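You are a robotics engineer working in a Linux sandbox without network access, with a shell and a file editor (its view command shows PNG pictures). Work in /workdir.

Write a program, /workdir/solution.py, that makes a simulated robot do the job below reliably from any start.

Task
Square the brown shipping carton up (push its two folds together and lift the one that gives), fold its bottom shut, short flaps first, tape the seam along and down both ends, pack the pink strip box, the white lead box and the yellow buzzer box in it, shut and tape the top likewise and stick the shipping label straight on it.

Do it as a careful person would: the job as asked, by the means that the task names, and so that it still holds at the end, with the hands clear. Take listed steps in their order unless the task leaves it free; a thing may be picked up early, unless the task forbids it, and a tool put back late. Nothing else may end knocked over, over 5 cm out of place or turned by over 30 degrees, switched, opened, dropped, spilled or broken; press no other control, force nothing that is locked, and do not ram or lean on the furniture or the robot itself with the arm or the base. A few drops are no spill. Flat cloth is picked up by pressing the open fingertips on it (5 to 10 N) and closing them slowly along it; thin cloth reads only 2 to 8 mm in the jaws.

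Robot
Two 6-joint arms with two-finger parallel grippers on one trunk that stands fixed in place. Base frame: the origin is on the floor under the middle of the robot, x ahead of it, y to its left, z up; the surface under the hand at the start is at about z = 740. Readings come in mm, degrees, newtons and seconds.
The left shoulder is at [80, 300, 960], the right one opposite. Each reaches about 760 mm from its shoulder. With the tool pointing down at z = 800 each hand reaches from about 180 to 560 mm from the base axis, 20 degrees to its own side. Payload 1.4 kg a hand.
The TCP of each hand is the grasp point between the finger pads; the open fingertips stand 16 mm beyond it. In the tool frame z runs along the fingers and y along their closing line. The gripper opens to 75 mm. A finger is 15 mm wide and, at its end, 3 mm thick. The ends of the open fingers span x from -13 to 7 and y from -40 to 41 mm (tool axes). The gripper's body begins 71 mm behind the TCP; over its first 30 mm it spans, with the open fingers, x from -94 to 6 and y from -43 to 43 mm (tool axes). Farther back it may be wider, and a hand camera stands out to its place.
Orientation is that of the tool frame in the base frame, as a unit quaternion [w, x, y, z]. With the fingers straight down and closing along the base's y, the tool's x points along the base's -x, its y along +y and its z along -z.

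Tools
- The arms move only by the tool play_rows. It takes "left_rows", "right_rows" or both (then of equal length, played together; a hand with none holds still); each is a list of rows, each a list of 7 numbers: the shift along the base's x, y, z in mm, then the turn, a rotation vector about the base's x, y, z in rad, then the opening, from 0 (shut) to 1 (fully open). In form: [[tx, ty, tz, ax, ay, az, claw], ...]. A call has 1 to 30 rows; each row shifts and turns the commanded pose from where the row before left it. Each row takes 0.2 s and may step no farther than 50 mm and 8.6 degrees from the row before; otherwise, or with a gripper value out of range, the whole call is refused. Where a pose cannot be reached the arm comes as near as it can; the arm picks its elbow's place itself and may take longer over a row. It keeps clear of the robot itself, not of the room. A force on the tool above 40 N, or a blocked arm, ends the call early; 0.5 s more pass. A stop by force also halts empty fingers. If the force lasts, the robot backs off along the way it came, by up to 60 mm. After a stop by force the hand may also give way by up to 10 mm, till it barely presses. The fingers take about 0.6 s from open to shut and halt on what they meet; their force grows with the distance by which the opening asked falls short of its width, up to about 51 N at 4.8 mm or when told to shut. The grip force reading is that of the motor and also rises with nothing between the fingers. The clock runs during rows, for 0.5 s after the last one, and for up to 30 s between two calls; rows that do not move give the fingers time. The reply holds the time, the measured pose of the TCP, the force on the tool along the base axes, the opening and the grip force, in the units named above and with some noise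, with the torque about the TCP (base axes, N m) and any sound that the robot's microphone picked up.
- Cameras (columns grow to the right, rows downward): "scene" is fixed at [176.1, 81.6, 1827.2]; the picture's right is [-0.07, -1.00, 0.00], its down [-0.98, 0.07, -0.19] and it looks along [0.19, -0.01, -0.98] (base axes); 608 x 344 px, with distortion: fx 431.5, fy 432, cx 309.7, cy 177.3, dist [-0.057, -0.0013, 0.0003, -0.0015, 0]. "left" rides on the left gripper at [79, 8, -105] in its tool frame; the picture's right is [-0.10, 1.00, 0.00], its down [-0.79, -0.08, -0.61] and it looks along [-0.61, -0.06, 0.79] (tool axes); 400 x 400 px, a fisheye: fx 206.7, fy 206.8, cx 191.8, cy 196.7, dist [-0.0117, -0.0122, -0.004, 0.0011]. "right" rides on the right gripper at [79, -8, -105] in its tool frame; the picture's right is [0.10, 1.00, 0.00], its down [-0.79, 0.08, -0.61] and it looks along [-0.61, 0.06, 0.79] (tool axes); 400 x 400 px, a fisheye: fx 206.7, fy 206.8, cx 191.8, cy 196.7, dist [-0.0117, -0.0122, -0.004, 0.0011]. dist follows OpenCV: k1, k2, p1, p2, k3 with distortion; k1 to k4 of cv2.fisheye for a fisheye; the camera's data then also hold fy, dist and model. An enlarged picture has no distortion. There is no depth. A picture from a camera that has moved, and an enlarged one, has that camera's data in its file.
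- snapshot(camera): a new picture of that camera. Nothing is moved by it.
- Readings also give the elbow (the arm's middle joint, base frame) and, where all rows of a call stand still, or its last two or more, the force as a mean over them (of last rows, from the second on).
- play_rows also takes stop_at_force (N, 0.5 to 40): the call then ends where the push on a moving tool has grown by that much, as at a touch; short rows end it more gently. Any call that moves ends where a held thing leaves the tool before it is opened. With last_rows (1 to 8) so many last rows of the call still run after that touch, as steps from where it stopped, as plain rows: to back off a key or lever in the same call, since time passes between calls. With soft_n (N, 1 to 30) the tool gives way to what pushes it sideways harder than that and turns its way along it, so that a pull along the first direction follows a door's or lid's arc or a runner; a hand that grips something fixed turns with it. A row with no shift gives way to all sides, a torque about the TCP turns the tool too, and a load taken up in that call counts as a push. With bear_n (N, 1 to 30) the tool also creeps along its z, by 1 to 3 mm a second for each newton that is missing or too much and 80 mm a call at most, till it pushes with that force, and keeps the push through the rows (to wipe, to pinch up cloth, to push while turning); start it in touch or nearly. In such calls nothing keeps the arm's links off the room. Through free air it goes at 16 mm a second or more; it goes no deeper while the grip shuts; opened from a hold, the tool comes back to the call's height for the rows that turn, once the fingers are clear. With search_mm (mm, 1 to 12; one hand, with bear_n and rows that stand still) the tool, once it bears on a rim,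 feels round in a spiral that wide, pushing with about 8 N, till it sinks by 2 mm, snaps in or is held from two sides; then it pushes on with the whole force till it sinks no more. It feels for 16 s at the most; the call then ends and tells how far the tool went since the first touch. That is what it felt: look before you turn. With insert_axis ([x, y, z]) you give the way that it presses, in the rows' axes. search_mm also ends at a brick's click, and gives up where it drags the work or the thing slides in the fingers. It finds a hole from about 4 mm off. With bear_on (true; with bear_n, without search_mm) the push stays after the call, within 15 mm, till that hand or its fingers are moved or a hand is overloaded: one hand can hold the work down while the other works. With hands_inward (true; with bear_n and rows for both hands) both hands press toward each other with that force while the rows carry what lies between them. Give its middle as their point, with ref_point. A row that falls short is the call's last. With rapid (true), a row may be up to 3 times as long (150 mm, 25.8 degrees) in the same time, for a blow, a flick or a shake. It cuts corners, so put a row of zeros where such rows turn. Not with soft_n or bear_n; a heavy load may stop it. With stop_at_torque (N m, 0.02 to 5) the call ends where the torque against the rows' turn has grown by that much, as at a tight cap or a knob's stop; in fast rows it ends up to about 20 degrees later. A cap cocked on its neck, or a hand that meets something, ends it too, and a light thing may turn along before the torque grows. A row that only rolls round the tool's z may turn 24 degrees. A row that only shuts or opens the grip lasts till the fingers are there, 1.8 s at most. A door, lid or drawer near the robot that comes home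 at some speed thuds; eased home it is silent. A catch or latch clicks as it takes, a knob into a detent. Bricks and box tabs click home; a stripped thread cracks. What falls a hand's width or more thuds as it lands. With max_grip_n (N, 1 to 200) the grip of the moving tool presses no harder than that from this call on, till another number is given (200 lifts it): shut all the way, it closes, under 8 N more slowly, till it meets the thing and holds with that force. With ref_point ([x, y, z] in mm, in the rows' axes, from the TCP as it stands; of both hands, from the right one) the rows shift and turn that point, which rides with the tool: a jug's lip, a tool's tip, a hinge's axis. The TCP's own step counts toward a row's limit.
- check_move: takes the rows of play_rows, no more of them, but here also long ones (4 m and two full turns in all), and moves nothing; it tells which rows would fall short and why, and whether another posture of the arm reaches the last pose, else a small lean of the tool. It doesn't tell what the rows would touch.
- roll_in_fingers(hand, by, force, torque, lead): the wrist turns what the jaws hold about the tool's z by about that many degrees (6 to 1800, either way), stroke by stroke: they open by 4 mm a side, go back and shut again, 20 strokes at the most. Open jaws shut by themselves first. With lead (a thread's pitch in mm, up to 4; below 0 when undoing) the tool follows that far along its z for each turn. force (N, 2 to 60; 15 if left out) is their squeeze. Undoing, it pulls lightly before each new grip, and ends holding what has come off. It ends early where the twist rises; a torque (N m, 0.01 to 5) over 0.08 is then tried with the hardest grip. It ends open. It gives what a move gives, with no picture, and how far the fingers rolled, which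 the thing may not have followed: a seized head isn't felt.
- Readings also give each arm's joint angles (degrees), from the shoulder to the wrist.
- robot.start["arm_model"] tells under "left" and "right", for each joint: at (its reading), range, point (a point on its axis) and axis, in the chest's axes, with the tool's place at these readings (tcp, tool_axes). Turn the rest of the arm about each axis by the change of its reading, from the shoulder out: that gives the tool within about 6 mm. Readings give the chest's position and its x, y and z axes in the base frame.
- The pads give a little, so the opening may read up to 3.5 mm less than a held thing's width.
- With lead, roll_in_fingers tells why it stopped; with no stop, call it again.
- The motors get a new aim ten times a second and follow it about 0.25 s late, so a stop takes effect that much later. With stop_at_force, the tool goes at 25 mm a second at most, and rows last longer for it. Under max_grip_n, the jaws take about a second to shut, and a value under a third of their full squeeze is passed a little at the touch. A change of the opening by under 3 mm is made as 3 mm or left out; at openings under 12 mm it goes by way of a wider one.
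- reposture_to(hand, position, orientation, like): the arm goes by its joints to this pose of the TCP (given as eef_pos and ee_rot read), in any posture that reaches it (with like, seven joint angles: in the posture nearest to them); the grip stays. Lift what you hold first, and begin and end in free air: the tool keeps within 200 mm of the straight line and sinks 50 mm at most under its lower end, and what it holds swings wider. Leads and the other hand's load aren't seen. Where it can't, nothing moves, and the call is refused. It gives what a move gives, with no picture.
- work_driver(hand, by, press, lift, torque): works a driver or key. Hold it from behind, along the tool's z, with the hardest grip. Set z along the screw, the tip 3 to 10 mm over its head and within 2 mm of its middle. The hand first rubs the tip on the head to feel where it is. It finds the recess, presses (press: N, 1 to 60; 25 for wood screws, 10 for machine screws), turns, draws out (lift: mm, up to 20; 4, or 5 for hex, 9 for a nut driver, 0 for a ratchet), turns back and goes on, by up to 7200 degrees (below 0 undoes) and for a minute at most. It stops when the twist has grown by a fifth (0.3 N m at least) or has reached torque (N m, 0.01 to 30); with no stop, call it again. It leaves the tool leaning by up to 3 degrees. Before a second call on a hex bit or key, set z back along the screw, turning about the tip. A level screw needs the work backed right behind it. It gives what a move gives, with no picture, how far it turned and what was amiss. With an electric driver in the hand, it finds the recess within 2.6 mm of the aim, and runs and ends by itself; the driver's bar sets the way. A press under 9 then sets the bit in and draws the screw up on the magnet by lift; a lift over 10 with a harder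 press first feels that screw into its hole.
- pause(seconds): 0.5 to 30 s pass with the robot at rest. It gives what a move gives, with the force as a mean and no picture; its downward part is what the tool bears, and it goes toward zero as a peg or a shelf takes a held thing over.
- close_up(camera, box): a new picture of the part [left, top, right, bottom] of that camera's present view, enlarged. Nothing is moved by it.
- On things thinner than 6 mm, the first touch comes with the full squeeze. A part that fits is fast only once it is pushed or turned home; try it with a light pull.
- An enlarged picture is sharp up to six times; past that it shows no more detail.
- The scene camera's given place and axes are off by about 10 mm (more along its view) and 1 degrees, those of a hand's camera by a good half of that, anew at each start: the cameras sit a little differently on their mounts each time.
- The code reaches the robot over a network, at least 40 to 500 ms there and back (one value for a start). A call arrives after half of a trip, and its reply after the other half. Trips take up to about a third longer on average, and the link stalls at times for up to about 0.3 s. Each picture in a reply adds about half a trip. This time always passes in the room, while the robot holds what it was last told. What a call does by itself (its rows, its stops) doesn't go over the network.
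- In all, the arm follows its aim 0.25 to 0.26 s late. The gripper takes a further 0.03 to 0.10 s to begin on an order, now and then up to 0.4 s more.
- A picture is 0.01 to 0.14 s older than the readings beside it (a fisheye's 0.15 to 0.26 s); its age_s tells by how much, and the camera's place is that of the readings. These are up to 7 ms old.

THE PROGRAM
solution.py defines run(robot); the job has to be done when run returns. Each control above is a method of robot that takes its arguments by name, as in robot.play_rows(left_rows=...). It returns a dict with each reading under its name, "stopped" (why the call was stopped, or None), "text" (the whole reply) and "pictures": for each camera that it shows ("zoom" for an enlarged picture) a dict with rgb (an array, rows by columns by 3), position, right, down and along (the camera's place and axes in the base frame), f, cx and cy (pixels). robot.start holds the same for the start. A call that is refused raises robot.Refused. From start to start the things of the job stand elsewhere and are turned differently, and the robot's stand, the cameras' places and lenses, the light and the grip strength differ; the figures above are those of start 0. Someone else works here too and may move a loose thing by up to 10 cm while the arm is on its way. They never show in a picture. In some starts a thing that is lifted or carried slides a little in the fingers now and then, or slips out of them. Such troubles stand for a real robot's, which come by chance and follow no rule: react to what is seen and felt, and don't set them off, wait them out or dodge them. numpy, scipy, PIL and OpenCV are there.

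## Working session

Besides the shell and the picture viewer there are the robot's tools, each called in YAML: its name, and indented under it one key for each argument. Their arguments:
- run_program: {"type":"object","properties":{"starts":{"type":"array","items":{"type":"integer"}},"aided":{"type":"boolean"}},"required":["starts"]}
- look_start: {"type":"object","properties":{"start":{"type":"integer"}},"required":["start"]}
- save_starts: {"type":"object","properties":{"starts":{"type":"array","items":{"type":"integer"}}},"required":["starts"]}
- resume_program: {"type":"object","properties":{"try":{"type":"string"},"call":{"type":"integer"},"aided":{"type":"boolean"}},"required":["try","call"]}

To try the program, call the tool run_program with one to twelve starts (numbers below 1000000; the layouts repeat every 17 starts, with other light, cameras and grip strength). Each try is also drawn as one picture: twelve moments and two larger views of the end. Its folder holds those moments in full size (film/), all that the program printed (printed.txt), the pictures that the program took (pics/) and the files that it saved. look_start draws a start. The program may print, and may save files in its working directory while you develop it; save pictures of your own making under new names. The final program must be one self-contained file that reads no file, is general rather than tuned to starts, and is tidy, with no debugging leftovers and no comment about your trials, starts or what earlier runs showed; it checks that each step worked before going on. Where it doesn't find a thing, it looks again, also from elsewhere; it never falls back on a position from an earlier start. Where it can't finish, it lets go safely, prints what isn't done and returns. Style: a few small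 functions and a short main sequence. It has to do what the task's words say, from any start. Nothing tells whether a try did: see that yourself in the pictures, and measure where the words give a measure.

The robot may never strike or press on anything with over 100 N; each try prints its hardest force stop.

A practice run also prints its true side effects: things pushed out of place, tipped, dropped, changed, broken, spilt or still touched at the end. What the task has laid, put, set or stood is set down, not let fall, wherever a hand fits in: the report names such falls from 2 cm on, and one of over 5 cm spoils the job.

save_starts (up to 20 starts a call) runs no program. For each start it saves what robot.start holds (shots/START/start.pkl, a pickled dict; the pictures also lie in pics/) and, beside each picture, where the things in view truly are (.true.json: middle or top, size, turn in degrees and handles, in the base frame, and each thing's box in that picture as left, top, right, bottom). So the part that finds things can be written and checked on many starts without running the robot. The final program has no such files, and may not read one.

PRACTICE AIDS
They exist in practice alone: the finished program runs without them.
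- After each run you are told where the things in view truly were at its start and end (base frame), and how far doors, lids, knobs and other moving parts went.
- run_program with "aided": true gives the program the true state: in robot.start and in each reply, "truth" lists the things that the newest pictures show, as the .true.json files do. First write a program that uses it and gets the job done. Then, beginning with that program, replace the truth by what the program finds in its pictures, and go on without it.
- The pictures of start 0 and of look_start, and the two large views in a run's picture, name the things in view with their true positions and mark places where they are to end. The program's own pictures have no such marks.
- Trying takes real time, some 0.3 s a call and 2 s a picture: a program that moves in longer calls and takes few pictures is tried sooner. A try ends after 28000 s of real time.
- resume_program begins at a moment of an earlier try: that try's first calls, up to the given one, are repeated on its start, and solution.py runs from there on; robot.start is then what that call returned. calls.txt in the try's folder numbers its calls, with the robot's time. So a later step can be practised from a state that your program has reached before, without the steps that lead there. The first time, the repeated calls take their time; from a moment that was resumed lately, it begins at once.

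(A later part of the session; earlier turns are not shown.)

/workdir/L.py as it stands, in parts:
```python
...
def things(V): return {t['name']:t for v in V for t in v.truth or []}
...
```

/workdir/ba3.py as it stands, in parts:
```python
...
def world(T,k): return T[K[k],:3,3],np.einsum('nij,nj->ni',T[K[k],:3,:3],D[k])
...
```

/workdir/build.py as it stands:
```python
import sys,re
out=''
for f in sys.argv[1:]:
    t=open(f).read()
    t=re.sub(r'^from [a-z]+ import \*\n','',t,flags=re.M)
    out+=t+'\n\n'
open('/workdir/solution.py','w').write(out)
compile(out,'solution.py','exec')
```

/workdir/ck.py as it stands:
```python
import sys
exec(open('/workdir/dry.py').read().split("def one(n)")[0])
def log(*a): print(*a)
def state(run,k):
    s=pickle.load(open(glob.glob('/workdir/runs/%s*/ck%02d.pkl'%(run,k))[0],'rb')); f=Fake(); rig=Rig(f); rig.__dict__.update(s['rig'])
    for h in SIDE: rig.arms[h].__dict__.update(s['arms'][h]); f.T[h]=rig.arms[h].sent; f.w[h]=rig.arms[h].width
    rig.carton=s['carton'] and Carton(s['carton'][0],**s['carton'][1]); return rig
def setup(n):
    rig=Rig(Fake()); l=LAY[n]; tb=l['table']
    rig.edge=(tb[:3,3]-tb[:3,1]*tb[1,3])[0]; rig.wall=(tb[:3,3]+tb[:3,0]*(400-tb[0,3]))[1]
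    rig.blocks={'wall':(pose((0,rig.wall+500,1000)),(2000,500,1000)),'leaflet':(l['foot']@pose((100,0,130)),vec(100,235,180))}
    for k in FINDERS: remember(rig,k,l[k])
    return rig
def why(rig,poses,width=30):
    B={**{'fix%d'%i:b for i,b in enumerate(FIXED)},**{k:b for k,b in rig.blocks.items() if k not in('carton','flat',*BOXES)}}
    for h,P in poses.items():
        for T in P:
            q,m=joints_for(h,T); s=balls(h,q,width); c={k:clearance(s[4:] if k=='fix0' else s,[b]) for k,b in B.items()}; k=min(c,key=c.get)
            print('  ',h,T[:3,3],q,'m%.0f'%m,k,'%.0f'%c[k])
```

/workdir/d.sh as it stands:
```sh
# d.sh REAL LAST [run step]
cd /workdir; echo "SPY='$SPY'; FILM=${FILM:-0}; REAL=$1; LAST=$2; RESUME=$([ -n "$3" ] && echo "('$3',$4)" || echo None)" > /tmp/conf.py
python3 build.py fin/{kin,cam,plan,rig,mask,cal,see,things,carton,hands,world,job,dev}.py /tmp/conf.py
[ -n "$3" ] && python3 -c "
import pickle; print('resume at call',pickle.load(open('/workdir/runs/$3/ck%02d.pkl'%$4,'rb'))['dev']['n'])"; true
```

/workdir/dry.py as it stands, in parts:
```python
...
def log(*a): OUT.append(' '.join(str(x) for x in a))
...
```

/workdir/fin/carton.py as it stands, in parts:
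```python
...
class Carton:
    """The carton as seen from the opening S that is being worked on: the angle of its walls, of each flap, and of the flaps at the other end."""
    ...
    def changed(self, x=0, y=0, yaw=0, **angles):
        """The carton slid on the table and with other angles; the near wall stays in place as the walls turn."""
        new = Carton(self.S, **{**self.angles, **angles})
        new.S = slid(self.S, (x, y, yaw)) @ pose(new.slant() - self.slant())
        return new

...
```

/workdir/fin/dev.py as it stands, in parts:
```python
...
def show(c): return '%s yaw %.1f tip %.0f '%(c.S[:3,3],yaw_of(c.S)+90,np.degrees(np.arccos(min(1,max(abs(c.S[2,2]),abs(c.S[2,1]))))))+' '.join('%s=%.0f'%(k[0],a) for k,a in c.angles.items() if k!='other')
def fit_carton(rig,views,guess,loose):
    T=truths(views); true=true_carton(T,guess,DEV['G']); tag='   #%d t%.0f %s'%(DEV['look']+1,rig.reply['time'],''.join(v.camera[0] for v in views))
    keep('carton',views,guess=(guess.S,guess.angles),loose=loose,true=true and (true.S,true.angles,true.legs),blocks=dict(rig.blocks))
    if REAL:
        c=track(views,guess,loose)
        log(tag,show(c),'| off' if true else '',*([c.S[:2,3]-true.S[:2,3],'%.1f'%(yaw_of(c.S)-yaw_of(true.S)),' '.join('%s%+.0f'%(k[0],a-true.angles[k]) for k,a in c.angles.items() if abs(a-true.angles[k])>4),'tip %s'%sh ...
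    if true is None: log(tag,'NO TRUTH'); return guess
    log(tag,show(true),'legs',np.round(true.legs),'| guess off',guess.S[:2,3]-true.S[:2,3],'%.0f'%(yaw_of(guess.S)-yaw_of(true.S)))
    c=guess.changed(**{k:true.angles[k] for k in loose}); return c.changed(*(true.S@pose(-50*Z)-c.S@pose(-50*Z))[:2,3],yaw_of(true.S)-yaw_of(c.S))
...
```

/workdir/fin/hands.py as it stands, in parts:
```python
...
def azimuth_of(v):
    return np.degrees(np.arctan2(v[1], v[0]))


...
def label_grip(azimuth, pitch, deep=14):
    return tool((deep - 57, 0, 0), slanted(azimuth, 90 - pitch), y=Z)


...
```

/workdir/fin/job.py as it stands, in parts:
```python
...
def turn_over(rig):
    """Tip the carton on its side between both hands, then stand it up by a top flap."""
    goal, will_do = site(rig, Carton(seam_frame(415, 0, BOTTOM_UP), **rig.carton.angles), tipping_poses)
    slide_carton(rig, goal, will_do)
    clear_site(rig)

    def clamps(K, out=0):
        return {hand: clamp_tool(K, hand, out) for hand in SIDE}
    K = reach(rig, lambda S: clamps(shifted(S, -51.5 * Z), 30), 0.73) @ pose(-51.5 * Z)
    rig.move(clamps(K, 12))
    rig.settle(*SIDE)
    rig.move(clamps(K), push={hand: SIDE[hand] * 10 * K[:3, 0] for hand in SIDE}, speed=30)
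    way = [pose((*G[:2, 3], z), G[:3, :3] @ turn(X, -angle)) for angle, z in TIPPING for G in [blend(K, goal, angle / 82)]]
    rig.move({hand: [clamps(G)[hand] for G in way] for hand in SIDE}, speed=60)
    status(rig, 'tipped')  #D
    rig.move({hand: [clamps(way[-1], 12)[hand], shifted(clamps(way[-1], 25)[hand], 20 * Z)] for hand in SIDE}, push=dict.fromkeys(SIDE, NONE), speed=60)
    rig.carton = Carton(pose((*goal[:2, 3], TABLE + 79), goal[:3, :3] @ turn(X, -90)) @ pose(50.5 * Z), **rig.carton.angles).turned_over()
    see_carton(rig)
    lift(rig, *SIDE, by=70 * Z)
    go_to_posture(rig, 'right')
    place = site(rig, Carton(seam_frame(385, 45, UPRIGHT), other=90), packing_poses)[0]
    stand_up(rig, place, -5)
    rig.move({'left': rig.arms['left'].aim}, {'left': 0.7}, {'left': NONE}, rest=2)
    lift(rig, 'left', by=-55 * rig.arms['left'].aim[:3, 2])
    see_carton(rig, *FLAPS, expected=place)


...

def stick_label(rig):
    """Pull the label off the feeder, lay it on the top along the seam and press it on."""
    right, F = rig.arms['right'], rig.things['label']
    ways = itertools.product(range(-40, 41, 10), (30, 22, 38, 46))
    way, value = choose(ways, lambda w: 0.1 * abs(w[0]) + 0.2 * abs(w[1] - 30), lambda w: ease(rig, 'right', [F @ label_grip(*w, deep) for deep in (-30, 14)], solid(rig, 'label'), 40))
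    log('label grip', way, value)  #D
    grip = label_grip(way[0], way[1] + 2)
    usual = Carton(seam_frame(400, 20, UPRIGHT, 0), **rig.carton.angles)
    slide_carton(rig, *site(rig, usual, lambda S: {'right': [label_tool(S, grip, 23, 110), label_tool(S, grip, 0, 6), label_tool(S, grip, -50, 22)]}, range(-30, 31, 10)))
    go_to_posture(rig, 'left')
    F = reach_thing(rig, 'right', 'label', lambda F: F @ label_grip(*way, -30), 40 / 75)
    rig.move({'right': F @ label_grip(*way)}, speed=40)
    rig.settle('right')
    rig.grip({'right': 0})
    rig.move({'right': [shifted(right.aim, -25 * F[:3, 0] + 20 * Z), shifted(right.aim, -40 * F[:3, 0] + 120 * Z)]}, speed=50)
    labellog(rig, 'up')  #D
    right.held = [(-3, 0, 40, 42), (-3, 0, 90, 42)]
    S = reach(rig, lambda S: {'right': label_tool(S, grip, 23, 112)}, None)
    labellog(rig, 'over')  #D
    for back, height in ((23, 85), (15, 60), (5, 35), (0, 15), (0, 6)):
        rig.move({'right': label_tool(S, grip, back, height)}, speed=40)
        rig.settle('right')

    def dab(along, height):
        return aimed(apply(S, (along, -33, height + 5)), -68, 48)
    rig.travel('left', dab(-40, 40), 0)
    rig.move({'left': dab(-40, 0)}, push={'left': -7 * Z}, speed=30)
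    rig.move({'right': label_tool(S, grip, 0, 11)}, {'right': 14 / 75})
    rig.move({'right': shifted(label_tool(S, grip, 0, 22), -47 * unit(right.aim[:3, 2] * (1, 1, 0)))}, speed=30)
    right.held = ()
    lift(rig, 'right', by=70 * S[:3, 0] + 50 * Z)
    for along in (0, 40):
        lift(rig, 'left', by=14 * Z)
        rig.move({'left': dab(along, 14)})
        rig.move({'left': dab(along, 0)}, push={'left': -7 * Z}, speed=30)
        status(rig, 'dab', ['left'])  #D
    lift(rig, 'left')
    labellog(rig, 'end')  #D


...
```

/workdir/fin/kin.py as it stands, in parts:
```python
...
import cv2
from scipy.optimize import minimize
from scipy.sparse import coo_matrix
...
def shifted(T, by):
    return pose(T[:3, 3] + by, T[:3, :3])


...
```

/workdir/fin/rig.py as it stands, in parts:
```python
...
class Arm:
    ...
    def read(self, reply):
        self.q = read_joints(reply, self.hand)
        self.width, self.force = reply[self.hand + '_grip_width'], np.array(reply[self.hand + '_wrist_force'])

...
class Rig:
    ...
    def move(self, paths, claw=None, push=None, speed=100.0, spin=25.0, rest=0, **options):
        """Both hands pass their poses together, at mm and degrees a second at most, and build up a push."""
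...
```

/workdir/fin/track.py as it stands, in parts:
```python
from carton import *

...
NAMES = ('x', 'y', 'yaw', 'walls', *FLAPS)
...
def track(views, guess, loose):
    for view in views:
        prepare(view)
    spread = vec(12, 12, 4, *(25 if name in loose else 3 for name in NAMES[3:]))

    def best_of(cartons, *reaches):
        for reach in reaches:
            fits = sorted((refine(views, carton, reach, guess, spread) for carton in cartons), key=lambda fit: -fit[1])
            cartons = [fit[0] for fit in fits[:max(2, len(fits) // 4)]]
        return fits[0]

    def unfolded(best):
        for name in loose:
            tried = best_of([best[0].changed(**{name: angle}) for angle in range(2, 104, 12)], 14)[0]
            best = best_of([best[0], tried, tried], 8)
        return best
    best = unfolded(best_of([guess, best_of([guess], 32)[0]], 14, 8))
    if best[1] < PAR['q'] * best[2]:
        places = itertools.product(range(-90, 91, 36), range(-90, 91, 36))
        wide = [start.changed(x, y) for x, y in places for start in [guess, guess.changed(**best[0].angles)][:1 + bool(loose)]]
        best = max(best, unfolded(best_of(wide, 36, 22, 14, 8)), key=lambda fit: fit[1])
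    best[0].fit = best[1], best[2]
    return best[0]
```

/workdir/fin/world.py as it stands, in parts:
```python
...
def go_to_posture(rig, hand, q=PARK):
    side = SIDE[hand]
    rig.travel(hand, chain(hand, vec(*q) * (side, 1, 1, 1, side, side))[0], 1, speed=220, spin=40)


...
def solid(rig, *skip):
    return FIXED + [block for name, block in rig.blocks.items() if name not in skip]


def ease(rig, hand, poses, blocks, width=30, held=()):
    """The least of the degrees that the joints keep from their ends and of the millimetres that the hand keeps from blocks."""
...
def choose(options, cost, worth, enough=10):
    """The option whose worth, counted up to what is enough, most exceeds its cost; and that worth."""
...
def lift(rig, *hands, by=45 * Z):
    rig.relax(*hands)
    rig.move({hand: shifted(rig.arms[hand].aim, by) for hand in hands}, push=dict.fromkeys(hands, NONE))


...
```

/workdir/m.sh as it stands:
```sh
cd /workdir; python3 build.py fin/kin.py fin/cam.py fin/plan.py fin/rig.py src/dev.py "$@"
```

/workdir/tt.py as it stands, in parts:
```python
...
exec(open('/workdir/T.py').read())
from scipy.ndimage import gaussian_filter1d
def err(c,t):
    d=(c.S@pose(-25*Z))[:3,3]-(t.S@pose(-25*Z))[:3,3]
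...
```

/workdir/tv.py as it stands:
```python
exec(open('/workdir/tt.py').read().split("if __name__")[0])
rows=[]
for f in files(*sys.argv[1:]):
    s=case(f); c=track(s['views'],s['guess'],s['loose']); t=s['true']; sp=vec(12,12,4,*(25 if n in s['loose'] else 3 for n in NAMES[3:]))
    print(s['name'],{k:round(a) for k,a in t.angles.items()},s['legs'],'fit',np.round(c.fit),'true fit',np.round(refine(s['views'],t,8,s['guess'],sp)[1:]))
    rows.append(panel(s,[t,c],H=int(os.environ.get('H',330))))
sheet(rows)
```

```bash
cd /workdir; python3 - <<'E'
s=open('fin/track.py').read()
a=s.index("    best = unfolded(best_of([guess")
s=s[:a]+'''    best = unfolded(best_of([guess, best_of([guess], 32)[0]], 14, 8))
    for yaw, enough in ((0, 0.2), (22, 0.1), (-22, 0.1)):
        if best[1] < enough * best[2]:
            starts = [guess, guess.changed(**best[0].angles)][:1 + bool(loose)]
            wide = [start.changed(x, y, yaw) for x, y in itertools.product(range(-90, 91, 36), repeat=2) for start in starts]
            best = max(best, unfolded(best_of(wide, 36, 22, 14, 8)), key=lambda fit: fit[1])
    carton = Carton(best[0].S, **{**guess.angles, **{name: best[0].angles[name] for name in loose}})
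    carton.fit = best[1], best[2]
    return carton
'''
open('fin/track.py','w').write(s)
s=open('fin/kin.py').read()
s=s.replace("from scipy.optimize","from scipy.ndimage import gaussian_filter1d\nfrom scipy.optimize")
open('fin/kin.py','w').write(s)
s=open('fin/job.py').read()
s=s.replace("""def stick_label(rig):""","""def label_pull(F, azimuth, pitch):
    \"\"\"The hand before the label's free end, on it, and peeling it off the feeder.\"\"\"
    grip = F @ label_grip(azimuth, pitch)
    return [F @ label_grip(azimuth, pitch, -30), grip, shifted(grip, -25 * F[:3, 0] + 20 * Z), shifted(F @ label_grip(azimuth, pitch - 8), -40 * F[:3, 0] + 120 * Z)]


def stick_label(rig):""")
s=s.replace("[F @ label_grip(*w, deep) for deep in (-30, 14)]","label_pull(F, *w)")
s=s.replace("rig.move({'right': [shifted(right.aim, -25 * F[:3, 0] + 20 * Z), shifted(right.aim, -40 * F[:3, 0] + 120 * Z)]}, speed=50)","rig.move({'right': label_pull(F, *way)[2:]}, speed=50)")
open('fin/job.py','w').write(s)
s=open('fin/dev.py').read()
s=s.replace("log(tag,show(c),'| off' if true else ''","log(tag,show(c),'fit %.2f'%(c.fit[0]/c.fit[1]),'| off' if true else ''")
open('fin/dev.py','w').write(s)
s=open('d.sh').read().replace("carton,hands","carton,hands,track"); open('d.sh','w').write(s)
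s=open('fin/world.py').read().replace("from carton import *","from track import *"); open('fin/world.py','w').write(s)
E
python3 dry.py 15 13 | grep -i "label\|fail\|unre"; cat > /tmp/a.py <<'E'
exec(open('/workdir/ck.py').read())
for n in (13,15):
    rig=setup(n); F=rig.things['label']; print(F[:3,3],azimuth_of(F[:3,0]))
    ways = itertools.product(range(-40, 41, 10), (30, 22, 38, 46))
    way, value = choose(ways, lambda w: 0.1 * abs(w[0]) + 0.2 * abs(w[1] - 30), lambda w: ease(rig, 'right', label_pull(F,*w), solid(rig, 'label'), 40))
    print(way,value); why(rig,{'right':label_pull(F,*way)})
E
python3 /tmp/a.py
```

```text
= stick_label cpu 0 t 716
label grip (30, 30) 10
UNREACHABLE right [ 375. -147.  925.] (array([  7.,  49.,  67.,  95.,  51., -39.]), np.float64(-7.252840926030572))
FAILED the right hand cannot reach its place
= stick_label cpu 0 t 749
label grip (0, 46) 4.752894452272699
[ 543. -408.  815.] 24.000000000000004
(0, 46) 4.752894452272699
   right [ 452. -445.  827.] [-37.  33. 113.  10.  38.  37.] m50 gun 2
   right [ 492. -427.  827.] [-32.  36. 107.   8.  35.  43.] m53 label -6
   right [ 470. -437.  847.] [-35.  32. 109.  13.  37.  40.] m51 label 22
   right [ 454. -444.  945.] [-39.  19. 107.  23.  45.  40.] m43 label 109
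[ 460. -293.  815.] 0.0
(30, 30) 10
   right [ 360. -297.  823.] [-29.  21. 159. -42.  48.  51.] m16 gun 14
   right [ 404. -297.  823.] [-24.  26. 150. -41.  45.  55.] m25 label -10
   right [ 378. -297.  843.] [-26.  16. 155. -35.  46.  53.] m20 label 16
   right [ 363. -298.  941.] [-31.  -9. 155. -17.  54.  56.] m20 fix3 66
```

```bash
cd /workdir; python3 - <<'E'
s=open('fin/job.py').read()
s=s.replace("""    lift(rig, 'right', by=70 * S[:3, 0] + 50 * Z)
""","""    go_to_posture(rig, 'right')
""")
open('fin/job.py','w').write(s)
E
python3 dry.py 15 0 9 | grep -i "label\|fail\|unre\|tight"; bash d.sh 1 99
```

```text
= stick_label cpu 0 t 727
label grip (30, 30) 10
= stick_label cpu 1 t 717
label grip (20, 38) 10
= stick_label cpu 0 t 734
label grip (0, 30) 10
```

run_program:
  starts: [0,2,5,8,9,13]
  aided: true

```text
start 0: the program ran to its end; ended at 105 s after 88 calls; force stops 0; side effects: none; picture: runs/116_start0/film.png
truly, at the start (base frame, mm): pink strip box middle [420.0, 270.0, 758.0], turned 171.0 degrees; brown shipping carton inside top [348.0, 84.0, 818.0], turned -87.0 degrees; white lead box middle [317.0, 406.0, 759.0], turned -175.0 degrees; yellow buzzer box middle [477.0, 471.0, 757.0], turned 65.0 degrees; shipping label middle [613.0, -229.0, 815.0], turned -101.0 degrees; brown shipping carton back bottom flap middle [311.0, -68.0, 751.0], turned to 0.0 degrees (shut 90.0, open 0.0); brown shipping carton front bottom flap middle [303.0, 81.0, 742.0], turned to 0.0 degrees (shut 90.0, open 0.0); brown shipping carton left bottom flap middle [306.0, 117.0, 748.0], turned to 0.0 degrees (shut 90.0, open 0.0); brown shipping carton back wall middle [400.0, -64.0, 751.0], turned to 178.0 degrees (shut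 90.0, open 0.0); brown shipping carton left wall middle [390.0, 121.0, 748.0], turned to 2.0 degrees (shut 90.0, open 0.0); brown shipping carton back top flap middle [489.0, -59.0, 751.0], turned to 0.0 degrees (shut 90.0, open 0.0); brown shipping carton front top flap middle [481.0, 91.0, 742.0], turned to 0.0 degrees (shut 90.0, open 0.0); brown shipping carton left top flap middle [475.0, 126.0, 748.0], turned to 0.0 degrees (shut 90.0, open 0.0)
truly, at the end (base frame, mm): brown shipping carton middle [392.0, 86.0, 742.0], turned -87.0 degrees; pink strip box middle [420.0, 270.0, 758.0], turned 171.0 degrees; brown shipping carton inside top [348.0, 84.0, 818.0], turned -87.0 degrees; white lead box middle [317.0, 406.0, 759.0], turned -175.0 degrees; yellow buzzer box middle [477.0, 471.0, 757.0], turned 65.0 degrees; shipping label middle [613.0, -229.0, 815.0], turned -101.0 degrees; red tape gun middle [542.0, -391.0, 769.0], turned -10.0 degrees; brown shipping carton right bottom flap middle [317.0, -103.0, 744.0], turned to -0.0 degrees (shut 90.0, open 0.0); brown shipping carton left bottom flap middle [306.0, 117.0, 748.0], turned to 0.0 degrees (shut 90.0, open 0.0); brown shipping carton left wall middle [390.0, 121.0, 748.0], turned to 2.0 degrees (shut 90.0, open 0.0); brown shipping carton right wall middle [402.0, -99.0, 744.0], turned to 2.0 degrees (shut 90.0, open 0.0); brown shipping carton back bottom flap middle [311.0, -68.0, 751.0], turned to 0.0 degrees (shut 90.0, open 0.0); brown shipping carton back wall middle [400.0, -64.0, 751.0], turned to 178.0 degrees (shut 90.0, open 0.0); brown shipping carton front bottom flap middle [303.0, 81.0, 742.0], turned to 0.0 degrees (shut 90.0, open 0.0); brown shipping carton left top flap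 middle [475.0, 126.0, 748.0], turned to 0.0 degrees (shut 90.0, open 0.0); label feeder middle [638.0, -234.0, 777.0], turned -101.0 degrees
truly, parts that move: brown shipping carton back bottom flap turns from 90 (shut) to 0 (open) degrees: 0 at the start, 0 to 0 on the way, 0 at the end; brown shipping carton front bottom flap turns from 90 (shut) to 0 (open) degrees: 0 at the start, 0 to 0 on the way, 0 at the end; brown shipping carton left bottom flap turns from 90 (shut) to 0 (open) degrees: 0 at the start, 0 to 0 on the way, 0 at the end; brown shipping carton back wall turns from 90 (shut) to 0 (open) degrees: 178 at the start, 178 to 178 on the way, 178 at the end; brown shipping carton left wall turns from 90 (shut) to 0 (open) degrees: 2 at the start, 2 to 2 on the way, 2 at the end; brown shipping carton back top flap turns from 90 (shut) to 0 (open) degrees: 0 at the start, 0 to 0 on the way, 0 at the end; brown shipping carton front top flap turns from 90 (shut) to 0 (open) degrees: 0 at the start, 0 to 0 on the way, 0 at the end; brown shipping carton left top flap turns from 90 (shut) to 0 (open) degrees: 0 at the start, 0 to 0 on the way, 0 at the end

start 2: the program ran to its end; ended at 100 s after 88 calls; force stops 0; side effects: none; picture: runs/116_start2/film.png
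truly, at the start (base frame, mm): pink strip box middle [428.0, 278.0, 758.0], turned 28.0 degrees; brown shipping carton inside top [414.0, -21.0, 818.0], turned -72.0 degrees; white lead box middle [602.0, 291.0, 759.0], turned 30.0 degrees; yellow buzzer box middle [696.0, 48.0, 757.0], turned 9.0 degrees; shipping label middle [652.0, -299.0, 815.0], turned -115.0 degrees; brown shipping carton front bottom flap middle [372.0, -35.0, 742.0], turned to 0.0 degrees (shut 90.0, open 0.0); brown shipping carton left bottom flap middle [365.0, 0.0, 748.0], turned to 0.0 degrees (shut 90.0, open 0.0); brown shipping carton back bottom flap middle [418.0, -178.0, 751.0], turned to 0.0 degrees (shut 90.0, open 0.0); brown shipping carton left wall middle [446.0, 26.0, 748.0], turned to 2.0 degrees (shut 90.0, open 0.0); brown shipping carton back wall middle [502.0, -150.0, 751.0], turned to 178.0 degrees (shut 90.0, open 0.0); brown shipping carton front top flap middle [541.0, 19.0, 742.0], turned to 0.0 degrees (shut 90.0, open 0.0); brown shipping carton left top flap middle [527.0, 52.0, 748.0], turned to 0.0 degrees (shut 90.0, open 0.0); brown shipping carton back top flap middle [587.0, -123.0, 751.0], turned to 0.0 degrees (shut 90.0, open 0.0)
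truly, at the end (base frame, mm): brown shipping carton middle [456.0, -8.0, 742.0], turned -72.0 degrees; pink strip box middle [428.0, 278.0, 758.0], turned 28.0 degrees; brown shipping carton inside top [414.0, -21.0, 818.0], turned -72.0 degrees; white lead box middle [602.0, 291.0, 759.0], turned 30.0 degrees; yellow buzzer box middle [696.0, 48.0, 757.0], turned 9.0 degrees; shipping label middle [652.0, -299.0, 815.0], turned -115.0 degrees; brown shipping carton right bottom flap middle [432.0, -210.0, 744.0], turned to -0.0 degrees (shut 90.0, open 0.0); brown shipping carton back bottom flap middle [418.0, -178.0, 751.0], turned to 0.0 degrees (shut 90.0, open 0.0); brown shipping carton back wall middle [502.0, -150.0, 751.0], turned to 178.0 degrees (shut 90.0, open 0.0)
truly, parts that move: brown shipping carton front bottom flap turns from 90 (shut) to 0 (open) degrees: 0 at the start, 0 to 0 on the way, 0 at the end; brown shipping carton left bottom flap turns from 90 (shut) to 0 (open) degrees: 0 at the start, 0 to 0 on the way, 0 at the end; brown shipping carton back bottom flap turns from 90 (shut) to 0 (open) degrees: 0 at the start, 0 to 0 on the way, 0 at the end; brown shipping carton left wall turns from 90 (shut) to 0 (open) degrees: 2 at the start, 2 to 2 on the way, 2 at the end; brown shipping carton back wall turns from 90 (shut) to 0 (open) degrees: 178 at the start, 178 to 178 on the way, 178 at the end; brown shipping carton front top flap turns from 90 (shut) to 0 (open) degrees: 0 at the start, 0 to 0 on the way, 0 at the end; brown shipping carton left top flap turns from 90 (shut) to 0 (open) degrees: 0 at the start, 0 to 0 on the way, 0 at the end; brown shipping carton back top flap turns from 90 (shut) to 0 (open) degrees: 0 at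 the start, 0 to 0 on the way, 0 at the end

start 5: the program ran to its end; ended at 100 s after 88 calls; force stops 0; side effects: none; picture: runs/116_start5/film.png
truly, at the start (base frame, mm): pink strip box middle [435.0, 65.0, 758.0], turned 8.0 degrees; brown shipping carton inside top [352.0, -106.0, 818.0], turned -99.0 degrees; white lead box middle [459.0, 279.0, 759.0], turned 76.0 degrees; yellow buzzer box middle [647.0, 211.0, 757.0], turned -174.0 degrees; shipping label middle [565.0, -440.0, 815.0], turned -95.0 degrees; brown shipping carton front bottom flap middle [308.0, -99.0, 742.0], turned to 0.0 degrees (shut 90.0, open 0.0); brown shipping carton left bottom flap middle [317.0, -65.0, 748.0], turned to 0.0 degrees (shut 90.0, open 0.0); brown shipping carton back bottom flap middle [285.0, -248.0, 751.0], turned to 0.0 degrees (shut 90.0, open 0.0); brown shipping carton left wall middle [401.0, -78.0, 748.0], turned to 2.0 degrees (shut 90.0, open 0.0); brown shipping carton back wall middle [373.0, -261.0, 751.0], turned to 178.0 degrees (shut 90.0, open 0.0); brown shipping carton left top flap middle [485.0, -91.0, 748.0], turned to 0.0 degrees (shut 90.0, open 0.0); brown shipping carton front top flap middle [484.0, -126.0, 742.0], turned to 0.0 degrees (shut 90.0, open 0.0); brown shipping carton back top flap middle [461.0, -274.0, 751.0], turned to 0.0 degrees (shut 90.0, open 0.0); leaflet middle [729.0, -122.0, 873.0], turned -95.0 degrees
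truly, at the end (base frame, mm): brown shipping carton middle [396.0, -113.0, 742.0], turned -99.0 degrees; pink strip box middle [435.0, 65.0, 758.0], turned 8.0 degrees; brown shipping carton inside top [352.0, -106.0, 818.0], turned -99.0 degrees; white lead box middle [459.0, 279.0, 759.0], turned 76.0 degrees; yellow buzzer box middle [647.0, 211.0, 757.0], turned -174.0 degrees; shipping label middle [565.0, -440.0, 815.0], turned -95.0 degrees; brown shipping carton back bottom flap middle [285.0, -248.0, 751.0], turned to 0.0 degrees (shut 90.0, open 0.0); brown shipping carton back wall middle [373.0, -261.0, 751.0], turned to 178.0 degrees (shut 90.0, open 0.0); brown shipping carton back top flap middle [461.0, -274.0, 751.0], turned to 0.0 degrees (shut 90.0, open 0.0); brown shipping carton front bottom flap middle [308.0, -99.0, 742.0], turned to 0.0 degrees (shut 90.0, open 0.0); label feeder middle [591.0, -442.0, 777.0], turned -95.0 degrees; brown shipping carton left bottom flap middle [317.0, -65.0, 748.0], turned to 0.0 degrees (shut 90.0, open 0.0); brown shipping carton left wall middle [401.0, -78.0, 748.0], turned to 2.0 degrees (shut 90.0, open 0.0); brown shipping carton front top flap middle [484.0, -126.0, 742.0], turned to 0.0 degrees (shut 90.0, open 0.0); brown shipping carton left top flap middle [485.0, -91.0, 748.0], turned to 0.0 degrees (shut 90.0, open 0.0)
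truly, parts that move: brown shipping carton front bottom flap turns from 90 (shut) to 0 (open) degrees: 0 at the start, 0 to 0 on the way, 0 at the end; brown shipping carton left bottom flap turns from 90 (shut) to 0 (open) degrees: 0 at the start, 0 to 0 on the way, 0 at the end; brown shipping carton back bottom flap turns from 90 (shut) to 0 (open) degrees: 0 at the start, 0 to 0 on the way, 0 at the end; brown shipping carton left wall turns from 90 (shut) to 0 (open) degrees: 2 at the start, 2 to 2 on the way, 2 at the end; brown shipping carton back wall turns from 90 (shut) to 0 (open) degrees: 178 at the start, 178 to 178 on the way, 178 at the end; brown shipping carton left top flap turns from 90 (shut) to 0 (open) degrees: 0 at the start, 0 to 0 on the way, 0 at the end; brown shipping carton front top flap turns from 90 (shut) to 0 (open) degrees: 0 at the start, 0 to 0 on the way, 0 at the end; brown shipping carton back top flap turns from 90 (shut) to 0 (open) degrees: 0 at the start, 0 to 0 on the way, 0 at the end

start 8: the program ran to its end; ended at 101 s after 88 calls; force stops 0; side effects: none; picture: runs/116_start8/film.png
truly, at the start (base frame, mm): pink strip box middle [443.0, 120.0, 758.0], turned -47.0 degrees; brown shipping carton inside top [451.0, -77.0, 818.0], turned -121.0 degrees; white lead box middle [483.0, 330.0, 759.0], turned 63.0 degrees; yellow buzzer box middle [647.0, 233.0, 757.0], turned 43.0 degrees; shipping label middle [688.0, -386.0, 815.0], turned -82.0 degrees; red tape gun middle [483.0, -482.0, 769.0], turned 0.0 degrees; brown shipping carton left bottom flap middle [434.0, -26.0, 748.0], turned to 0.0 degrees (shut 90.0, open 0.0); brown shipping carton front bottom flap middle [413.0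, -54.0, 742.0], turned to 0.0 degrees (shut 90.0, open 0.0); brown shipping carton right wall middle [395.0, -259.0, 744.0], turned to 2.0 degrees (shut 90.0, open 0.0); brown shipping carton left wall middle [507.0, -69.0, 748.0], turned to 2.0 degrees (shut 90.0, open 0.0); brown shipping carton back top flap middle [490.0, -274.0, 751.0], turned to 0.0 degrees (shut 90.0, open 0.0); brown shipping carton back wall middle [413.0, -228.0, 751.0], turned to 178.0 degrees (shut 90.0, open 0.0); brown shipping carton right bottom flap middle [322.0, -216.0, 744.0], turned to -0.0 degrees (shut 90.0, open 0.0); brown shipping carton back bottom flap middle [337.0, -183.0, 751.0], turned to 0.0 degrees (shut 90.0, open 0.0); brown shipping carton left top flap middle [581.0, -112.0, 748.0], turned to 0.0 degrees (shut 90.0, open 0.0); brown shipping carton front top flap middle [566.0, -144.0, 742.0], turned to 0.0 degrees (shut 90.0, open 0.0)
truly, at the end (base frame, mm): pink strip box middle [443.0, 120.0, 758.0], turned -47.0 degrees; brown shipping carton inside top [451.0, -77.0, 818.0], turned -121.0 degrees; white lead box middle [483.0, 330.0, 759.0], turned 63.0 degrees; yellow buzzer box middle [647.0, 233.0, 757.0], turned 43.0 degrees; shipping label middle [688.0, -386.0, 815.0], turned -82.0 degrees; brown shipping carton right wall middle [395.0, -259.0, 744.0], turned to 2.0 degrees (shut 90.0, open 0.0); brown shipping carton right bottom flap middle [322.0, -216.0, 744.0], turned to -0.0 degrees (shut 90.0, open 0.0); brown shipping carton back wall middle [413.0, -228.0, 751.0], turned to 178.0 degrees (shut 90.0, open 0.0); brown shipping carton back bottom flap middle [337.0, -183.0, 751.0], turned to 0.0 degrees (shut 90.0, open 0.0); brown shipping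 carton back top flap middle [490.0, -274.0, 751.0], turned to 0.0 degrees (shut 90.0, open 0.0); red tape gun middle [483.0, -482.0, 769.0], turned 0.0 degrees; brown shipping carton front bottom flap middle [413.0, -54.0, 742.0], turned to 0.0 degrees (shut 90.0, open 0.0); brown shipping carton front top flap middle [566.0, -144.0, 742.0], turned to 0.0 degrees (shut 90.0, open 0.0)
truly, parts that move: brown shipping carton left bottom flap turns from 90 (shut) to 0 (open) degrees: 0 at the start, 0 to 0 on the way, 0 at the end; brown shipping carton front bottom flap turns from 90 (shut) to 0 (open) degrees: 0 at the start, 0 to 0 on the way, 0 at the end; brown shipping carton right wall turns from 90 (shut) to 0 (open) degrees: 2 at the start, 2 to 2 on the way, 2 at the end; brown shipping carton left wall turns from 90 (shut) to 0 (open) degrees: 2 at the start, 2 to 2 on the way, 2 at the end; brown shipping carton back top flap turns from 90 (shut) to 0 (open) degrees: 0 at the start, 0 to 0 on the way, 0 at the end; brown shipping carton back wall turns from 90 (shut) to 0 (open) degrees: 178 at the start, 178 to 178 on the way, 178 at the end; brown shipping carton right bottom flap turns from 90 (shut) to 0 (open) degrees: -0 at the start, -0 to -0 on the way, -0 at the end; brown shipping carton back bottom flap turns from 90 (shut) to 0 (open) degrees: 0 at the start, 0 to 0 on the way, 0 at the end

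start 9: the program ran to its end; ended at 112 s after 88 calls; force stops 0; side effects: none; picture: runs/116_start9/film.png
truly, at the start (base frame, mm): brown shipping carton middle [339.0, -27.0, 742.0], turned -94.0 degrees; pink strip box middle [303.0, 176.0, 758.0], turned -9.0 degrees; brown shipping carton inside top [295.0, -24.0, 818.0], turned -94.0 degrees; white lead box middle [240.0, 327.0, 759.0], turned -108.0 degrees; yellow buzzer box middle [400.0, 366.0, 757.0], turned 80.0 degrees; shipping label middle [544.0, -361.0, 815.0], turned -96.0 degrees; brown shipping carton back wall middle [329.0, -177.0, 751.0], turned to 178.0 degrees (shut 90.0, open 0.0); brown shipping carton back bottom flap middle [241.0, -171.0, 751.0], turned to 0.0 degrees (shut 90.0, open 0.0); brown shipping carton front bottom flap middle [251.0, -21.0, 742.0], turned to 0.0 degrees (shut 90.0, open 0.0); brown shipping carton left wall middle [342.0, 8.0, 748.0], turned to 2.0 degrees (shut 90.0, open 0.0); brown shipping carton left bottom flap middle [257.0, 14.0, 748.0], turned to 0.0 degrees (shut 90.0, open 0.0); brown shipping carton right wall middle [327.0, -212.0, 744.0], turned to 2.0 degrees (shut 90.0, open 0.0); brown shipping carton right bottom flap middle [242.0, -206.0, 744.0], turned to -0.0 degrees (shut 90.0, open 0.0); brown shipping carton back top flap middle [418.0, -183.0, 751.0], turned to 0.0 degrees (shut 90.0, open 0.0); brown shipping carton front top flap middle [428.0, -33.0, 742.0], turned to 0.0 degrees (shut 90.0, open 0.0); brown shipping carton left top flap middle [427.0, 2.0, 748.0], turned to 0.0 degrees (shut 90.0, open 0.0)
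truly, at the end (base frame, mm): brown shipping carton middle [339.0, -27.0, 742.0], turned -94.0 degrees; pink strip box middle [303.0, 176.0, 758.0], turned -9.0 degrees; brown shipping carton inside top [295.0, -24.0, 818.0], turned -94.0 degrees; white lead box middle [240.0, 327.0, 759.0], turned -108.0 degrees; yellow buzzer box middle [400.0, 366.0, 757.0], turned 80.0 degrees; shipping label middle [544.0, -361.0, 815.0], turned -96.0 degrees; red tape gun middle [331.0, -492.0, 769.0], turned 25.0 degrees; brown shipping carton right wall middle [327.0, -212.0, 744.0], turned to 2.0 degrees (shut 90.0, open 0.0); brown shipping carton right bottom flap middle [242.0, -206.0, 744.0], turned to -0.0 degrees (shut 90.0, open 0.0); brown shipping carton back wall middle [329.0, -177.0, 751.0], turned to 178.0 degrees (shut 90.0, open 0.0); brown shipping carton right top flap middle [412.0, -218.0, 744.0], turned to -0.0 degrees (shut 90.0, open 0.0); brown shipping carton back bottom flap middle [241.0, -171.0, 751.0], turned to 0.0 degrees (shut 90.0, open 0.0); brown shipping carton back top flap middle [418.0, -183.0, 751.0], turned to 0.0 degrees (shut 90.0, open 0.0); label feeder middle [570.0, -364.0, 777.0], turned -96.0 degrees
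truly, parts that move: brown shipping carton back wall turns from 90 (shut) to 0 (open) degrees: 178 at the start, 178 to 178 on the way, 178 at the end; brown shipping carton back bottom flap turns from 90 (shut) to 0 (open) degrees: 0 at the start, 0 to 0 on the way, 0 at the end; brown shipping carton front bottom flap turns from 90 (shut) to 0 (open) degrees: 0 at the start, 0 to 0 on the way, 0 at the end; brown shipping carton left wall turns from 90 (shut) to 0 (open) degrees: 2 at the start, 2 to 2 on the way, 2 at the end; brown shipping carton left bottom flap turns from 90 (shut) to 0 (open) degrees: 0 at the start, 0 to 0 on the way, 0 at the end; brown shipping carton right wall turns from 90 (shut) to 0 (open) degrees: 2 at the start, 2 to 2 on the way, 2 at the end; brown shipping carton right bottom flap turns from 90 (shut) to 0 (open) degrees: -0 at the start, -0 to -0 on the way, -0 at the end; brown shipping carton back top flap turns from 90 (shut) to 0 (open) degrees: 0 at the start, 0 to 0 on the way, 0 at the end

start 13: the program ran to its end; ended at 129 s after 88 calls; force stops 0; side effects: none; picture: runs/116_start13/film.png
truly, at the start (base frame, mm): brown shipping carton middle [261.0, -80.0, 742.0], turned -80.0 degrees; pink strip box middle [332.0, 186.0, 758.0], turned 36.0 degrees; brown shipping carton inside top [217.0, -88.0, 818.0], turned -80.0 degrees; white lead box middle [229.0, 336.0, 759.0], turned 129.0 degrees; yellow buzzer box middle [455.0, 149.0, 757.0], turned -12.0 degrees; shipping label middle [543.0, -408.0, 815.0], turned -66.0 degrees; brown shipping carton back top flap middle [375.0, -212.0, 751.0], turned to 0.0 degrees (shut 90.0, open 0.0); brown shipping carton back wall middle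 [287.0, -228.0, 751.0], turned to 178.0 degrees (shut 90.0, open 0.0); brown shipping carton left top flap middle [338.0, -30.0, 748.0], turned to 0.0 degrees (shut 90.0, open 0.0); brown shipping carton front top flap middle [348.0, -64.0, 742.0], turned to 0.0 degrees (shut 90.0, open 0.0); brown shipping carton back bottom flap middle [200.0, -243.0, 751.0], turned to 0.0 degrees (shut 90.0, open 0.0); brown shipping carton left wall middle [254.0, -46.0, 748.0], turned to 2.0 degrees (shut 90.0, open 0.0); brown shipping carton front bottom flap middle [173.0, -96.0, 742.0], turned to 0.0 degrees (shut 90.0, open 0.0); brown shipping carton left bottom flap middle [171.0, -61.0, 748.0], turned to 0.0 degrees (shut 90.0, open 0.0); red tape gun middle [323.0, -478.0, 769.0], turned 3.0 degrees; label feeder middle [567.0, -397.0, 777.0], turned -66.0 degrees
truly, at the end (base frame, mm): brown shipping carton middle [261.0, -80.0, 742.0], turned -80.0 degrees; pink strip box middle [332.0, 186.0, 758.0], turned 36.0 degrees; brown shipping carton inside top [217.0, -88.0, 818.0], turned -80.0 degrees; white lead box middle [229.0, 336.0, 759.0], turned 129.0 degrees; yellow buzzer box middle [455.0, 149.0, 757.0], turned -12.0 degrees; shipping label middle [543.0, -408.0, 815.0], turned -66.0 degrees; red tape gun middle [323.0, -478.0, 769.0], turned 3.0 degrees; brown shipping carton back wall middle [287.0, -228.0, 751.0], turned to 178.0 degrees (shut 90.0, open 0.0); brown shipping carton back bottom flap middle [200.0, -243.0, 751.0], turned to 0.0 degrees (shut 90.0, open 0.0); brown shipping carton back top flap middle [375.0, -212.0, 751.0], turned to 0.0 degrees (shut 90.0, open 0.0); label feeder middle [567.0, -397.0, 777.0], turned -66.0 degrees;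 brown shipping carton front bottom flap middle [173.0, -96.0, 742.0], turned to 0.0 degrees (shut 90.0, open 0.0); brown shipping carton front top flap middle [348.0, -64.0, 742.0], turned to 0.0 degrees (shut 90.0, open 0.0); brown shipping carton left wall middle [254.0, -46.0, 748.0], turned to 2.0 degrees (shut 90.0, open 0.0); brown shipping carton left bottom flap middle [171.0, -61.0, 748.0], turned to 0.0 degrees (shut 90.0, open 0.0); brown shipping carton left top flap middle [338.0, -30.0, 748.0], turned to 0.0 degrees (shut 90.0, open 0.0)
truly, parts that move: brown shipping carton back top flap turns from 90 (shut) to 0 (open) degrees: 0 at the start, 0 to 0 on the way, 0 at the end; brown shipping carton back wall turns from 90 (shut) to 0 (open) degrees: 178 at the start, 178 to 178 on the way, 178 at the end; brown shipping carton left top flap turns from 90 (shut) to 0 (open) degrees: 0 at the start, 0 to 0 on the way, 0 at the end; brown shipping carton front top flap turns from 90 (shut) to 0 (open) degrees: 0 at the start, 0 to 0 on the way, 0 at the end; brown shipping carton back bottom flap turns from 90 (shut) to 0 (open) degrees: 0 at the start, 0 to 0 on the way, 0 at the end; brown shipping carton left wall turns from 90 (shut) to 0 (open) degrees: 2 at the start, 2 to 2 on the way, 2 at the end; brown shipping carton front bottom flap turns from 90 (shut) to 0 (open) degrees: 0 at the start, 0 to 0 on the way, 0 at the end; brown shipping carton left bottom flap turns from 90 (shut) to 0 (open) degrees: 0 at the start, 0 to 0 on the way, 0 at the end
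```

```bash
cd /workdir; tail -12 runs/116_start0/log.txt; grep -n "^def \|^class \|^[A-Z_]* =" fin/{kin,cam,plan,rig,mask,cal,see,things,carton,hands,track,world,job,dev}.py | sed 's/.*:[0-9]*:\(def \|class \)\?//; s/[(: ].*//' | sort | uniq -d
```

```text
== 0 survey call 0 t0
CRASH Traceback (most recent call last):
  File "solution.py", line 2156, in run
    DEV['step']='%02d_%s'%(k,step.__name__); log('== %d %s call %d t%.0f'%(k,step.__name__,DEV['n'],rig.reply['time'])); pickle.dump(pack_state(rig),open('ck%02d.pkl'%k,'wb')); step(rig)
                                                                                                                                                                                 ~~~~^^^^^
  File "solution.py", line 1254, in survey
    marks = calibrate(rig, [view for view in views if view.camera == 'scene' or np.abs(view.arms[view.camera].strain()).max() < 1.5])
  File "solution.py", line 631, in calibrate
    errors = refine(lambda e: pair_misses(e, pairs[::1 + len(pairs) // 6000]), errors, LIKELY_ERROR, scale)
TypeError: refine() missing 1 required positional argument: 'spread'

refine
```

```bash
cd /workdir; sed -i 's/\brefine(/snug(/g' fin/track.py tv.py tf.py; cat >> build.py <<'E'
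import ast,collections
names=[]
for n in ast.parse(out).body:
    if isinstance(n,(ast.FunctionDef,ast.ClassDef)): names.append(n.name)
    if isinstance(n,ast.Assign): names+=[x.id for t in n.targets for x in ast.walk(t) if isinstance(x,ast.Name)]
d=[k for k,c in collections.Counter(names).items() if c>1]
if d: print('DUPLICATE NAMES',d)
E
python3 -m pyflakes --version; bash d.sh 1 99; rm -rf runs/116*
```

```text
python3.13: No module named pyflakes
```

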